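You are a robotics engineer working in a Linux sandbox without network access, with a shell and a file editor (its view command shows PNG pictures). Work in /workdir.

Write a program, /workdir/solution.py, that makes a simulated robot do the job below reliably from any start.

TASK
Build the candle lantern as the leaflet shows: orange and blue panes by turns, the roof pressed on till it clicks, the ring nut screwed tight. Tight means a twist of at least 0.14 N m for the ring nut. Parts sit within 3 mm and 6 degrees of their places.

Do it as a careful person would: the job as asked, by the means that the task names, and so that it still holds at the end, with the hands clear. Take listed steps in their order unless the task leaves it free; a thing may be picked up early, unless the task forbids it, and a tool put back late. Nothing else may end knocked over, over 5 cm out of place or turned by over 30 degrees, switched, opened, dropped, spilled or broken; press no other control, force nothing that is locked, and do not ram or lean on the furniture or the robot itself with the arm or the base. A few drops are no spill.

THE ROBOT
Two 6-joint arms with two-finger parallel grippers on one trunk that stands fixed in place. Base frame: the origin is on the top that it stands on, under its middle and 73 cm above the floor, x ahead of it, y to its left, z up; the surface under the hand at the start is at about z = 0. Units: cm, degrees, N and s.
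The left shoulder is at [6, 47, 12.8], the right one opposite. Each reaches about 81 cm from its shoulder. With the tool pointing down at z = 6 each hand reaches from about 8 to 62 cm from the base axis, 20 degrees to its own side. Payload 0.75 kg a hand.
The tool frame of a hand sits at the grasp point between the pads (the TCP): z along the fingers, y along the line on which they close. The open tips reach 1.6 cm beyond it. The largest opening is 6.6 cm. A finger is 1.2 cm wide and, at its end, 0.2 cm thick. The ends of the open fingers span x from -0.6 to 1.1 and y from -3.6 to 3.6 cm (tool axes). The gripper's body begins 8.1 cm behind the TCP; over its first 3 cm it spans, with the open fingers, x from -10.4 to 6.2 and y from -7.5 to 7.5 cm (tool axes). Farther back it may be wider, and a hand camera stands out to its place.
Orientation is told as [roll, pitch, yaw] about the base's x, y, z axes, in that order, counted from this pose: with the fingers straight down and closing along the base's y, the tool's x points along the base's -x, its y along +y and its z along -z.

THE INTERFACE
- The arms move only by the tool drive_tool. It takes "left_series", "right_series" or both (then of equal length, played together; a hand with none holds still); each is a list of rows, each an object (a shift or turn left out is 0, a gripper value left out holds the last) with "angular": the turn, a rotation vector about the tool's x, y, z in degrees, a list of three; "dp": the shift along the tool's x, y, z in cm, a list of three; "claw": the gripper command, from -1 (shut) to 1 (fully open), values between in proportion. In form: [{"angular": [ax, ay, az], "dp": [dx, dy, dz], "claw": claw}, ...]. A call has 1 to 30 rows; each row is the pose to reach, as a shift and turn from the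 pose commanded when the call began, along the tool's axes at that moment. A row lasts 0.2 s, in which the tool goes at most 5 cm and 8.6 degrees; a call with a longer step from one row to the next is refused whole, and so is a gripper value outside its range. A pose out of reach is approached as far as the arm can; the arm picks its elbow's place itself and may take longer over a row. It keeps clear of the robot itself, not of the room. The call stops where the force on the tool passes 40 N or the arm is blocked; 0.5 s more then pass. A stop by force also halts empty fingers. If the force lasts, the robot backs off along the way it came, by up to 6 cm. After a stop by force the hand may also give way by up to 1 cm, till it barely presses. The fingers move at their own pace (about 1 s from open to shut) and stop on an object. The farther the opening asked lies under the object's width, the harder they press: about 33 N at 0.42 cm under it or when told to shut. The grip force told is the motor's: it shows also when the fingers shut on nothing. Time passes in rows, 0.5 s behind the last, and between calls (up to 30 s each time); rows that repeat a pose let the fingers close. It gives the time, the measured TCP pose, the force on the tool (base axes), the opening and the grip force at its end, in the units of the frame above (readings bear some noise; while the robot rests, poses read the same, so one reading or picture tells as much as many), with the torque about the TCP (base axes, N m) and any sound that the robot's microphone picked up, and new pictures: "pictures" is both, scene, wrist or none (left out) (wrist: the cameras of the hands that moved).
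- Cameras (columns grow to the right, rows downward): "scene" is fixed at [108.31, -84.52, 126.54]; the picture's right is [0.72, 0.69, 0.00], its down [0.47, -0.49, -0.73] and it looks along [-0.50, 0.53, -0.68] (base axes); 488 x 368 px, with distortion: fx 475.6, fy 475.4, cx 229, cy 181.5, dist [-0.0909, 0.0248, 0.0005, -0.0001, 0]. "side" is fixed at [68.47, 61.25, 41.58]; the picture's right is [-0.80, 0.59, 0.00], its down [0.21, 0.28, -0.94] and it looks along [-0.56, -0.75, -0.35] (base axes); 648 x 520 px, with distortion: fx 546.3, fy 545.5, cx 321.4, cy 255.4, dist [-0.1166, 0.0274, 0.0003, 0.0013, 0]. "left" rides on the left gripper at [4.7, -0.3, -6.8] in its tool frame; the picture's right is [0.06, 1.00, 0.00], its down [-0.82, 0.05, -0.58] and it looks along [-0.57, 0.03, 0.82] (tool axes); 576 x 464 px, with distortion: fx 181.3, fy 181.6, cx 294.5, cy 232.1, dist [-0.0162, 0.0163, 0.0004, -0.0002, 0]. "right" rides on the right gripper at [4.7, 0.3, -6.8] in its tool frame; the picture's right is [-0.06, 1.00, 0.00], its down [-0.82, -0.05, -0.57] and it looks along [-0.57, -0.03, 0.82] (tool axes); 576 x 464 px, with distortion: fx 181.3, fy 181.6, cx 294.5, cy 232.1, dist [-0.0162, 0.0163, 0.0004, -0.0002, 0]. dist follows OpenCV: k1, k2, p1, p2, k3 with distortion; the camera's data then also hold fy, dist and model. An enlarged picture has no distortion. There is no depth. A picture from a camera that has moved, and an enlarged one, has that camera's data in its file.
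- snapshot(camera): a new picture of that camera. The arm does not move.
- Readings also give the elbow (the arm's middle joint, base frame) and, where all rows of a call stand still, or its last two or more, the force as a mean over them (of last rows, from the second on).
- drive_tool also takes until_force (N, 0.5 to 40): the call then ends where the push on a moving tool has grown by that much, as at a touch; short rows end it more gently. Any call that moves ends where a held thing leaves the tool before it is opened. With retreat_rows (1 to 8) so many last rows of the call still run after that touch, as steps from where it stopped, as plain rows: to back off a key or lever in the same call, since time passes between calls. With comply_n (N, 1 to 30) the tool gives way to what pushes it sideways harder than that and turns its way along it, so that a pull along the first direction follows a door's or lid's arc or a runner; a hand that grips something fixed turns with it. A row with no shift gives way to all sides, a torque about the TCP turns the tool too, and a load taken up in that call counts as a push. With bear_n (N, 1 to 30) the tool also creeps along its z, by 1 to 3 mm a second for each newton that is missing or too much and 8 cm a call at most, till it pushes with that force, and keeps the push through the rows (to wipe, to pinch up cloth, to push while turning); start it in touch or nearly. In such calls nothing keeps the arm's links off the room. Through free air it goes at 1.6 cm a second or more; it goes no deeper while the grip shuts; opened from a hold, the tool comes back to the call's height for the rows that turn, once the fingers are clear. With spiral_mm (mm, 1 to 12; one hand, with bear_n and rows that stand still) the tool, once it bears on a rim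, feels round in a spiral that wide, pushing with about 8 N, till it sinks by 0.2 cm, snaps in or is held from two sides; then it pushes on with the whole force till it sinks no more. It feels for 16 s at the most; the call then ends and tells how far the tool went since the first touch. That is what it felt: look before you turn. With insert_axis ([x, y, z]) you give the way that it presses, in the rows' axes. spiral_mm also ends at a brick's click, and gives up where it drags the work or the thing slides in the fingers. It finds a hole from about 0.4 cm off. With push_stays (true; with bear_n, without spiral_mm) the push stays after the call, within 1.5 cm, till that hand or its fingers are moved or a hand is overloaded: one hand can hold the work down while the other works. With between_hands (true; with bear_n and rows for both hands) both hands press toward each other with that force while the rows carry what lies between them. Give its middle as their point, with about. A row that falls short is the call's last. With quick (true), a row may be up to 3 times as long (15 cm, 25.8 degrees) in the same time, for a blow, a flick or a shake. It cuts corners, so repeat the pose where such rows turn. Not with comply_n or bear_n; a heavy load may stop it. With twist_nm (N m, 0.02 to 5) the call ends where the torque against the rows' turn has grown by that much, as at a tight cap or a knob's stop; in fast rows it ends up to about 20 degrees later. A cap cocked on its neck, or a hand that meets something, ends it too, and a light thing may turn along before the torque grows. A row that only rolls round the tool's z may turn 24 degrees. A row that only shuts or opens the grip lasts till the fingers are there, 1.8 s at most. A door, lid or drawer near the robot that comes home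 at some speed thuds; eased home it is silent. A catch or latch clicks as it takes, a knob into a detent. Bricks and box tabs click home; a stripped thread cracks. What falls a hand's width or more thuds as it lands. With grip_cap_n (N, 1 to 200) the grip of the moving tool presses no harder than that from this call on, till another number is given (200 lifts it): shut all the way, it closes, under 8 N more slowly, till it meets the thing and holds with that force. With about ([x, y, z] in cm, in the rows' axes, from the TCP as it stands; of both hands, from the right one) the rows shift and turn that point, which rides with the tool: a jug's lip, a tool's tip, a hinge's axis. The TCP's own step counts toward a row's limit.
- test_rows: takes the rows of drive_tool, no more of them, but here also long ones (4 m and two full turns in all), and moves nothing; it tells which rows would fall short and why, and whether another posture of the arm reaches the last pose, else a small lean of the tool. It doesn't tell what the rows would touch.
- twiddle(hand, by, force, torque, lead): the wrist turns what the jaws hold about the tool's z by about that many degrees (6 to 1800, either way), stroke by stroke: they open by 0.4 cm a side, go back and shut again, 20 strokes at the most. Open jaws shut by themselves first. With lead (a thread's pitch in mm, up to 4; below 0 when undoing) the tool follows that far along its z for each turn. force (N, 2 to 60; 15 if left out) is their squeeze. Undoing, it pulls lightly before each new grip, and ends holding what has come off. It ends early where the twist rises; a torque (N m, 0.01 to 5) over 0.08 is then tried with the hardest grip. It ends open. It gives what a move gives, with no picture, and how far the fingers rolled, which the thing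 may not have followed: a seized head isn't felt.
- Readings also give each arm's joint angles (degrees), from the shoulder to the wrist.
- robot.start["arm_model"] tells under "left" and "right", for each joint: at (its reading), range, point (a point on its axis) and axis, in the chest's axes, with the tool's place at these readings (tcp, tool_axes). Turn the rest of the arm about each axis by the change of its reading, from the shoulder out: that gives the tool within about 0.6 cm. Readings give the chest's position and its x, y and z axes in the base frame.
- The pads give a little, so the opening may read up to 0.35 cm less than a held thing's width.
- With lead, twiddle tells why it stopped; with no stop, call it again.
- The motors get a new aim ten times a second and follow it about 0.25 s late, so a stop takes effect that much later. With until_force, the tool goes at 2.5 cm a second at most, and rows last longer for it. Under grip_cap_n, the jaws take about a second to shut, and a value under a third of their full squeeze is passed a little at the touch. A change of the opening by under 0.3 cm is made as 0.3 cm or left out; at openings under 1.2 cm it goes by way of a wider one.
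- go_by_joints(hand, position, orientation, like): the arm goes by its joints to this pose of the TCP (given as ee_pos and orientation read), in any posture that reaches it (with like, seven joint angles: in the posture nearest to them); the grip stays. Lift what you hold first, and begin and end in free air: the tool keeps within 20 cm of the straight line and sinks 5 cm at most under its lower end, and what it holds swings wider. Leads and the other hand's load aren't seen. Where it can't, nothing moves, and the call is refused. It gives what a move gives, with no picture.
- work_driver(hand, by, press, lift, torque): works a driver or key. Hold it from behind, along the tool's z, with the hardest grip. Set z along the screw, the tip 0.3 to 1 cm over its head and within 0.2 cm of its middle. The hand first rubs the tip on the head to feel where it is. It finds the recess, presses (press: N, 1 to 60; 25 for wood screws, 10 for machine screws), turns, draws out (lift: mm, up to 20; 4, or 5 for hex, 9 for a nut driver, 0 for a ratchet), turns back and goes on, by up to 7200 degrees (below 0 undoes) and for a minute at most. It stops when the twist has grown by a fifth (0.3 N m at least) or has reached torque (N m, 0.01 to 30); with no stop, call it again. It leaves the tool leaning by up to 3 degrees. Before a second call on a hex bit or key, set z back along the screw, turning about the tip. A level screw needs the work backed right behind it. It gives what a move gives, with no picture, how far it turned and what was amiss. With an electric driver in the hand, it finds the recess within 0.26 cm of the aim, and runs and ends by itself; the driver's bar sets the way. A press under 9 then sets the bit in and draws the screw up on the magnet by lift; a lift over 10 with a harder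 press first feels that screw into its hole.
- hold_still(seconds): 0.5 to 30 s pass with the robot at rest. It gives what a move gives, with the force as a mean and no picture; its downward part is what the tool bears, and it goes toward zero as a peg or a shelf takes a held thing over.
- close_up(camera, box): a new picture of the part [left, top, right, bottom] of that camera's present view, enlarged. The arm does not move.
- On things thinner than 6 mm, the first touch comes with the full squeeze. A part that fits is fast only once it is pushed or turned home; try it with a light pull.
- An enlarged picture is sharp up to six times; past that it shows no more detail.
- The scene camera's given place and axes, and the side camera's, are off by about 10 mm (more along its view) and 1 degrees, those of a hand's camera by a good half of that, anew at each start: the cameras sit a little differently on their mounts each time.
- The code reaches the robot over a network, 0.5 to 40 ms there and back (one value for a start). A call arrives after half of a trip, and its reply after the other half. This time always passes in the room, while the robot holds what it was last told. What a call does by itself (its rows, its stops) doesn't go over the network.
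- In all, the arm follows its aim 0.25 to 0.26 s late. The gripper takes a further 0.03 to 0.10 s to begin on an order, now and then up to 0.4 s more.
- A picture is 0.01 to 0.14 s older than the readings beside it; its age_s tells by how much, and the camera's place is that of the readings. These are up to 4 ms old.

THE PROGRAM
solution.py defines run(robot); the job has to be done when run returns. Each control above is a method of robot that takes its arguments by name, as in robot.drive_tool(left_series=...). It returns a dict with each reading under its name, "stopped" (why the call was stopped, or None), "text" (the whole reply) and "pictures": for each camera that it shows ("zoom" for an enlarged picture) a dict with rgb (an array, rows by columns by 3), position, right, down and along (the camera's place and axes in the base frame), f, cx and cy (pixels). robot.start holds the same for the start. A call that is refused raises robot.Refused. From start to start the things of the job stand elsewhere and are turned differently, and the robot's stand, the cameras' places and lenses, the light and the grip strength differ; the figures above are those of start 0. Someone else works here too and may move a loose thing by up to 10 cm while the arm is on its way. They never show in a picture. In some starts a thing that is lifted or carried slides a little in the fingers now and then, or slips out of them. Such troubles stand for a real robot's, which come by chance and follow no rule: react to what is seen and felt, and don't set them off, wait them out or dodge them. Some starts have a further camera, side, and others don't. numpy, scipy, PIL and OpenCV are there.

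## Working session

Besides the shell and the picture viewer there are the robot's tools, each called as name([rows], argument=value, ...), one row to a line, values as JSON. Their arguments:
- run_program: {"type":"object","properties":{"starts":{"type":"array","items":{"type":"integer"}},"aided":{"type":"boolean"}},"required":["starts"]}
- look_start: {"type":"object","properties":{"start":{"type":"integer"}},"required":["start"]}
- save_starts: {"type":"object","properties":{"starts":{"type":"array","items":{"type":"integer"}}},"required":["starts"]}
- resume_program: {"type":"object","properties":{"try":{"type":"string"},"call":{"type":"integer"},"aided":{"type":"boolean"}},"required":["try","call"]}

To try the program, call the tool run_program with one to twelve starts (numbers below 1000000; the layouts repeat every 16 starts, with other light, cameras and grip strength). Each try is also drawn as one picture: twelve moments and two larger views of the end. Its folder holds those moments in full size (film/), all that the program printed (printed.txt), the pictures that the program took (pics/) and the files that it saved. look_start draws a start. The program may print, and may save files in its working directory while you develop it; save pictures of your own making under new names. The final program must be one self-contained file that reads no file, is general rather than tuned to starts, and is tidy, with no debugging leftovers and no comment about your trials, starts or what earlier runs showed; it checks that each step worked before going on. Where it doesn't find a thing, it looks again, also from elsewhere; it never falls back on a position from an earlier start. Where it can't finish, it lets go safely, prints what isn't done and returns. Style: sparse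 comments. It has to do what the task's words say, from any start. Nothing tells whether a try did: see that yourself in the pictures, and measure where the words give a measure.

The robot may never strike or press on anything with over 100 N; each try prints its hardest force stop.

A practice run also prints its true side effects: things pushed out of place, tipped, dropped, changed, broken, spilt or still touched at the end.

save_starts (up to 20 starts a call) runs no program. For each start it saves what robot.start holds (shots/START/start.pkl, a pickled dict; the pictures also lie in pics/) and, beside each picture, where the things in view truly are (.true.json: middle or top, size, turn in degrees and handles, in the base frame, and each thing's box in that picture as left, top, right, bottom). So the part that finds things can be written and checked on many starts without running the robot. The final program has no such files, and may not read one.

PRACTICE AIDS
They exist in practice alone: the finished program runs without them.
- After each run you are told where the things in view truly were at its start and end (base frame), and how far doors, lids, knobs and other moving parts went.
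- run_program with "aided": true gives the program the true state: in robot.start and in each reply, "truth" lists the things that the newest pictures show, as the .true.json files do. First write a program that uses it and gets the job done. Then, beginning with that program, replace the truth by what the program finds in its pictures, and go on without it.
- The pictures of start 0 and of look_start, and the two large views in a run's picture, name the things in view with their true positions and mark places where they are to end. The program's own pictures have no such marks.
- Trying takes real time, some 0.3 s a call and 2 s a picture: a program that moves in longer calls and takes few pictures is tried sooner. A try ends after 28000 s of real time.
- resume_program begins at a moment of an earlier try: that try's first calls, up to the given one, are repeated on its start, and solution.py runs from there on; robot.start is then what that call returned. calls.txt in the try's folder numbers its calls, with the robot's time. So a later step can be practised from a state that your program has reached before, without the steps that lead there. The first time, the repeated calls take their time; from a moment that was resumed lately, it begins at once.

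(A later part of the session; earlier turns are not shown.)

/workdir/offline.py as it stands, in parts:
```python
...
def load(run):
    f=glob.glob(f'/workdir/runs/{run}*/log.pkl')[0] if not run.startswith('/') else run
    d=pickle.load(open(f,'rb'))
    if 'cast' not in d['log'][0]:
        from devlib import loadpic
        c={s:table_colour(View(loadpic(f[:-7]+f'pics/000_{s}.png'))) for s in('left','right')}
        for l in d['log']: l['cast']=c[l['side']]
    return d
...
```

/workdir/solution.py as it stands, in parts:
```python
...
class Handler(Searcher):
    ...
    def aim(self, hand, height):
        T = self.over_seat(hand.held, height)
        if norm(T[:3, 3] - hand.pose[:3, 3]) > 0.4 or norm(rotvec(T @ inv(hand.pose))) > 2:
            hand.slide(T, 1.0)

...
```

```bash
cd /workdir && ls runs/036_start124 runs/037_start200 && python3 - <<'E'
import pickle, glob, numpy as np
np.set_printoptions(precision=2, suppress=True, linewidth=200)
d=pickle.load(open('runs/036_start124/log.pkl','rb'))
print(d.keys())
for t in d['arm'][-45:]:
    print(t[0], np.round(np.array(t[2])[-1],2), np.array(t[3]), np.array(t[4]), t[5] if isinstance(t[5],(str,type(None))) else type(t[5]), t[6])
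E
tail -30 runs/037_start200/calls.txt | cut -c1-220
```

```text
runs/036_start124:
calls.txt
film
film.png
log.pkl
pics
printed.txt
solution.py

runs/037_start200:
calls.txt
film
film.png
pics
printed.txt
solution.py
dict_keys(['log', 'arm', 'stat', 'cal'])
left -19.91 [-0.5  2.2 -2.3] [-0.09 -0.01  0.  ] <class 'bool'> 544
left -19.87 [ 1.2 -1.3  0.5] [ 0.12 -0.01 -0.03] <class 'bool'> 545
left -19.86 [ 0.6 -1.   0. ] [-0.07  0.03  0.  ] <class 'bool'> 546
left -19.82 [ 1.7 -1.9 -0.5] [ 0.09 -0.02  0.  ] <class 'bool'> 547
left -19.83 [ 1.7 -2.   0.6] [ 0.07 -0.01  0.01] <class 'bool'> 548
left 159.48 [-0.6  5.6 -0.3] [-0.08  0.04  0.07] <class 'bool'> 550
left 159.77 [-0.4  3.2 -2.1] [-0.07  0.   -0.03] <class 'bool'> 551
left 159.75 [-1.1  1.5 -1.5] [-0.12 -0.03  0.  ] <class 'bool'> 552
left -20.22 [-0.6  3.2 -2. ] [-0.05 -0.05  0.  ] <class 'bool'> 554
left -20.28 [-0.8  2.4 -1.2] [0.06 0.03 0.01] <class 'bool'> 555
left -20.18 [-1.3  4.6 -1.6] [-0.12 -0.07  0.02] <class 'bool'> 556
left -20.18 [-1.2  4.3 -1.1] [-0.13 -0.03  0.03] <class 'bool'> 557
left 159.59 [ 0.4 -1.   4.3] [0.07 0.   0.06] <class 'bool'> 559
left 159.83 [ 0.6 -2.3  1.2] [0.07 0.08 0.  ] <class 'bool'> 560
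left 159.82 [ 0.7 -0.8  0.8] [0.08 0.06 0.01] <class 'bool'> 561
left -20.01 [ 0.9 -1.1  0.7] [0.03 0.06 0.  ] <class 'bool'> 563
left -20.19 [-1.3  5.6 -2.5] [-0.11 -0.06 -0.06] <class 'bool'> 564
left -20.18 [-1.1  1.8  1. ] [-0.12 -0.05  0.02] <class 'bool'> 565
left -20.18 [-0.1  1.5 -0.6] [-0.16 -0.02  0.  ] <class 'bool'> 566
left 30.31 [ 0.8 -1.1  1. ] [ 0.14 -0.02 -0.03] <class 'bool'> 567
left 29.81 [ 0.5 -1.1  7.1] [ 0.2   0.06 -0.01] <class 'bool'> 568
left 29.69 [ 0.9 -0.9  8.5] [0.23 0.06 0.01] <class 'bool'> 569
left 29.64 [ 0.8 -0.9 11.9] [0.19 0.04 0.03] <class 'bool'> 570
left 30.44 [ 0.4 -0.7 10.4] [0.21 0.01 0.08] <class 'bool'> 571
left 31.55 [-0.1 -1.4 10.6] [0.2  0.   0.17] <class 'bool'> 572
left 32.86 [-0.1 -1.2 10.6] [ 0.16 -0.02  0.16] <class 'bool'> 573
left 33.75 [ 0.8 -1.6 10.3] [0.17 0.04 0.18] <class 'bool'> 574
left 34.96 [-0.8 -1.1 10.4] [ 0.17 -0.02  0.21] <class 'bool'> 575
left 36.07 [ 0.3 -1.2  9.6] [0.15 0.02 0.22] <class 'bool'> 576
left 37.17 [-0.3  1.4  6.1] [ 0.08 -0.03  0.22] <class 'bool'> 577
left 38.58 [ 0.4 -0.1  6.6] [0.06 0.02 0.25] <class 'bool'> 578
left 39.58 [-0.2 -0.6  7.1] [0.12 0.   0.21] <class 'bool'> 579
left 40.98 [0.2 1.  6.9] [0.09 0.01 0.24] <class 'bool'> 580
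left 41.82 [-0.2 -1.   8.5] [0.09 0.   0.25] <class 'bool'> 581
left 43.14 [ 0.1 -0.1  6.8] [0.05 0.01 0.26] <class 'bool'> 582
left 44.05 [0.7 0.  7.8] [0.13 0.04 0.29] <class 'bool'> 583
left 45.47 [-1.2  0.6  3.3] [ 0.06 -0.05  0.24] <class 'bool'> 584
left 46.79 [ 0.4 -0.9  7.2] [0.15 0.01 0.26] <class 'bool'> 585
left 47.98 [-0.2 -0.9  6.3] [ 0.1  -0.02  0.28] <class 'bool'> 586
left 48.77 [-0.9  1.   3.7] [ 0.01 -0.03  0.4 ] <class 'bool'> 587
left 48.46 [ 0.3  0.  -2.1] [-0.06  0.02  0.  ] <class 'bool'> 588
left 48.44 [-0.4 -1.  -2. ] [-0.08 -0.02  0.  ] <class 'bool'> 589
left 48.31 [-1.   3.  -2.5] [-0.05 -0.02  0.02] <class 'bool'> 590
left -0.19 [ 1.9 -1.1  0.4] [-0.02 -0.04 -0.01] <class 'bool'> 593
right 0.53 [3.9 1.  2.1] [-0.06  0.13  0.01] <class 'bool'> 595
530 879.7 s drive_tool
531 880.6 s drive_tool
532 883.6 s drive_tool
533 884.8 s drive_tool
534 885.9 s drive_tool
535 886.9 s drive_tool
536 887.8 s drive_tool
537 888.7 s drive_tool
538 889.7 s drive_tool
539 890.6 s drive_tool
540 891.5 s drive_tool
541 892.5 s drive_tool
542 893.4 s drive_tool
543 894.4 s drive_tool
544 895.3 s drive_tool
545 896.3 s drive_tool
546 897.2 s drive_tool
547 898.1 s drive_tool
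548 899.1 s drive_tool
549 900.0 s drive_tool
550 901.0 s drive_tool
551 901.9 s drive_tool
552 902.8 s drive_tool
553 903.8 s drive_tool
554 905.7 s drive_tool
555 906.1 s close_up
556 907.0 s go_by_joints
557 910.8 s drive_tool
558 911.5 s go_by_joints
559 915.9 s drive_tool
```

```bash
cd /workdir && python3 - <<'E'
import pickle, glob, numpy as np
for f in sorted(glob.glob('runs/036_start*/log.pkl')):
    A=pickle.load(open(f,'rb'))['arm'][-170:]
    roll=np.array([t[2][-1] for t in A]); aim=np.array([t[1][-1] for t in A]); tz=np.array([t[4][2] for t in A])
    step=np.diff(aim,prepend=aim[0]); dq=np.diff(roll,prepend=roll[0])
    small=np.where(abs(step-1.2)<0.05)[0]
    free=np.where((dq>100)&(roll>150))[0]
    last=small[small>small[-1]-31]
    print(f[5:17], 'free-run twist med %.2f'%np.median(tz[free]), 'n small',len(last),'last 8', np.round(tz[last][-8:],2), 'peak %.2f'%tz[last].max())
E
diff <(sed -n '/def screw_down/,/when a step goes wrong/p' runs/036_start124/solution.py) <(sed -n '/def screw_down/,/when a step goes wrong/p' solution.py) && echo "tightening code identical"
```

```text
036_start124 free-run twist med 0.05 n small 17 last 8 [0.24 0.25 0.26 0.29 0.24 0.26 0.28 0.4 ] peak 0.40
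036_start125 free-run twist med 0.03 n small 14 last 8 [0.27 0.22 0.23 0.29 0.24 0.27 0.28 0.47] peak 0.47
036_start126 free-run twist med 0.04 n small 17 last 8 [0.24 0.27 0.27 0.28 0.24 0.27 0.31 0.49] peak 0.49
036_start127 free-run twist med 0.04 n small 16 last 8 [0.23 0.26 0.29 0.24 0.29 0.31 0.25 0.39] peak 0.39
036_start128 free-run twist med 0.05 n small 16 last 8 [0.22 0.25 0.25 0.25 0.25 0.28 0.27 0.36] peak 0.36
036_start129 free-run twist med 0.04 n small 15 last 8 [0.26 0.25 0.28 0.25 0.21 0.24 0.24 0.37] peak 0.37
036_start130 free-run twist med 0.03 n small 15 last 8 [0.27 0.28 0.26 0.26 0.29 0.28 0.31 0.35] peak 0.35
036_start131 free-run twist med 0.03 n small 16 last 8 [0.26 0.27 0.24 0.25 0.26 0.25 0.29 0.44] peak 0.44
036_start132 free-run twist med 0.05 n small 16 last 8 [0.26 0.29 0.28 0.28 0.27 0.27 0.26 0.46] peak 0.46
036_start133 free-run twist med 0.04 n small 14 last 8 [0.25 0.27 0.22 0.25 0.27 0.26 0.27 0.42] peak 0.42
036_start134 free-run twist med 0.04 n small 12 last 8 [0.25 0.25 0.27 0.27 0.26 0.33 0.28 0.35] peak 0.35
036_start135 free-run twist med 0.04 n small 15 last 8 [0.22 0.29 0.24 0.29 0.29 0.24 0.25 0.37] peak 0.37
0a1,26
>     def screw_down(self, hand):
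>         """Turn the nut by strokes of the wrist. Tells whether it has come tight."""
>         for stroke in range(26):
>             if not self.roof_is_fast:
>                 self.press_roof(hand)
>                 hand.relax()
>             snug = hand.wind(160) or stroke > 15
>             if hand.q[5] > 120:
>                 hand.grip(4.6)
>                 hand.follow([hand.q - 180 * ROLL])
>                 self.centre(hand, RING_TOP + max(0.5 - 0.05 * stroke, 0))
>                 self.shut(hand, self.nut, HOLDS[NUT].width)
>             if snug and self.tighten(hand):
>                 return True
>         return False
> 
>     def tighten(self, hand):
>         """Bear on the nut, so that the lantern stays, and turn on by small steps till the twist tells of a stop."""
>         hand.press(lambda: False, hand.force[2] + 8)
>         twists = []
>         while len(twists) < 30 and hand.twist < TIGHT:
>             hand.send([hand.aim + 1.2 * ROLL] * 2)
>             twists.append(hand.twist)
>         return hand.twist >= TIGHT or np.median(twists[-10:]) > FIRM
> 
>     # ---- when a step goes wrong
```

View /workdir/runs/037_start201/film.png

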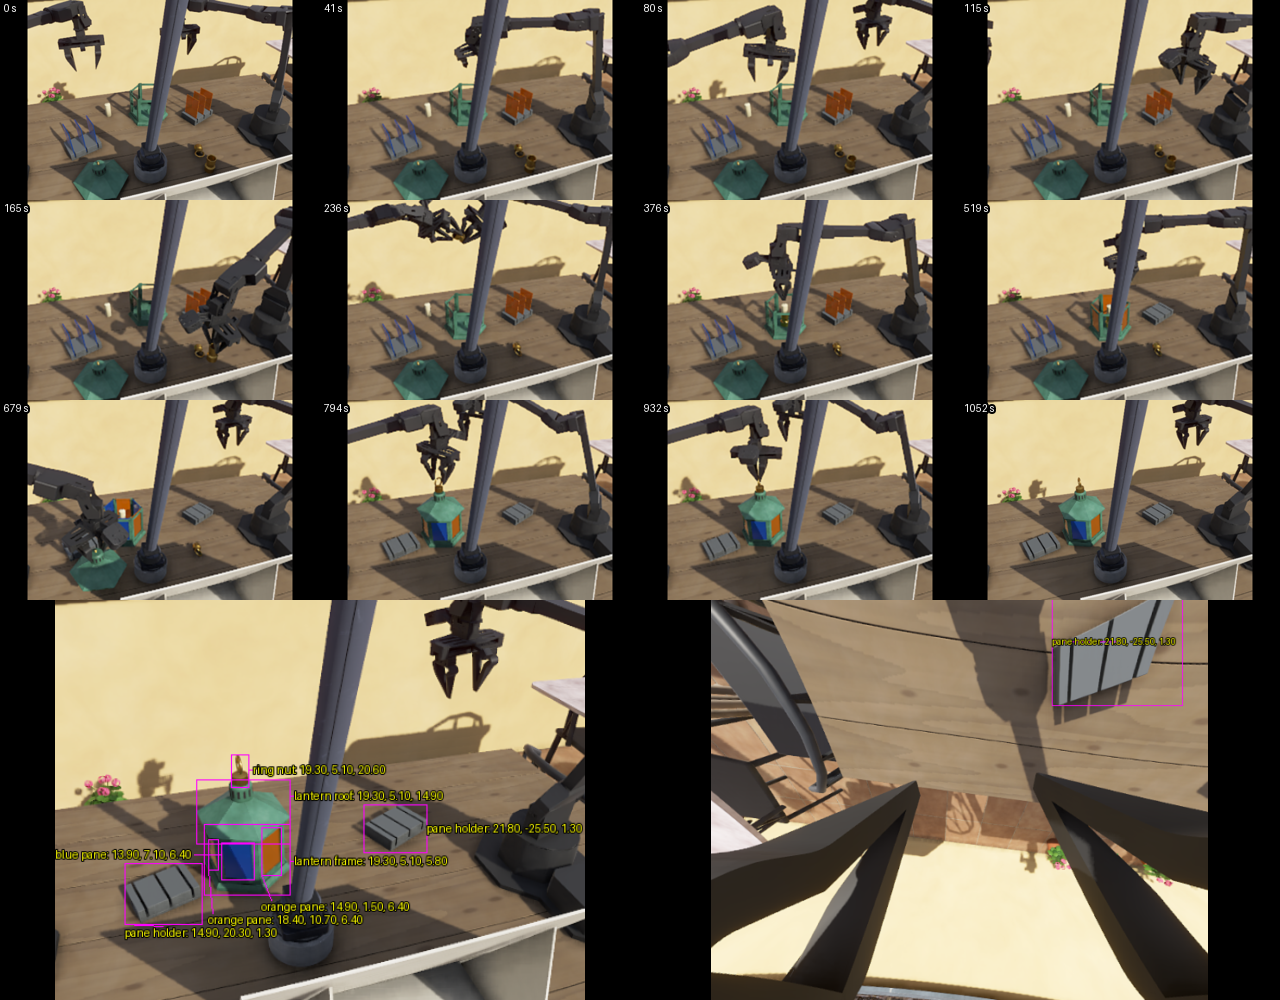

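```bash
cd /workdir && wc -l runs/036_start124/solution.py && head -40 runs/036_start124/solution.py | cut -c1-160; ls -la --time-style=full-iso src tmp/solution_0* runs/036_start124/solution.py runs/037_start200/solution.py | tail -30; grep -ln "def tighten" -r src tmp *.py 2>/dev/null
```

```text
3 runs/036_start124/solution.py
import sys; sys.path.insert(0,'/workdir')
from dev import main
def run(robot): main(robot)
-rw-r--r-- 1 agent agent    91 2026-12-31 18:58:58.690784252 +0000 runs/036_start124/solution.py
-rw-r--r-- 1 agent agent 99672 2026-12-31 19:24:48.268408370 +0000 runs/037_start200/solution.py
-rw-r--r-- 1 agent agent 90005 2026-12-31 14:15:17.339871294 +0000 tmp/solution_022.py
-rw-r--r-- 1 agent agent 99672 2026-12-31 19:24:16.249118418 +0000 tmp/solution_037.py

src:
total 124
drwxr-xr-x 2 agent agent  4096 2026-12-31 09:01:47.874058195 +0000 .
drwxr-xr-x 9 agent agent  4096 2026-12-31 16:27:33.834083015 +0000 ..
-rw-r--r-- 1 agent agent  1913 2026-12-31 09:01:47.863767386 +0000 a_geom.py
-rw-r--r-- 1 agent agent  2101 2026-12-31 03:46:19.264714138 +0000 b_kin.py
-rw-r--r-- 1 agent agent 14116 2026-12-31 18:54:23.521127213 +0000 c_vision.py
-rw-r--r-- 1 agent agent  5442 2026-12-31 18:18:46.701612608 +0000 d_shapes.py
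-rw-r--r-- 1 agent agent  3789 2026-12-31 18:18:46.698479648 +0000 e_belief.py
-rw-r--r-- 1 agent agent 14442 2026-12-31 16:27:33.797733434 +0000 f_hand.py
-rw-r--r-- 1 agent agent 10319 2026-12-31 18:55:01.316050211 +0000 g_scene.py
-rw-r--r-- 1 agent agent 14130 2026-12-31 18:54:23.522107073 +0000 h_search.py
-rw-r--r-- 1 agent agent 22117 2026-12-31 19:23:50.830700123 +0000 i_handle.py
-rw-r--r-- 1 agent agent 11303 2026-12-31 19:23:50.836287473 +0000 j_job.py
src/j_job.py
tmp/src_030/j_job.py
tmp/src_034/j_job.py
tmp/src_031/j_job.py
tmp/all.py
tmp/solution_037.py
solution.py
```

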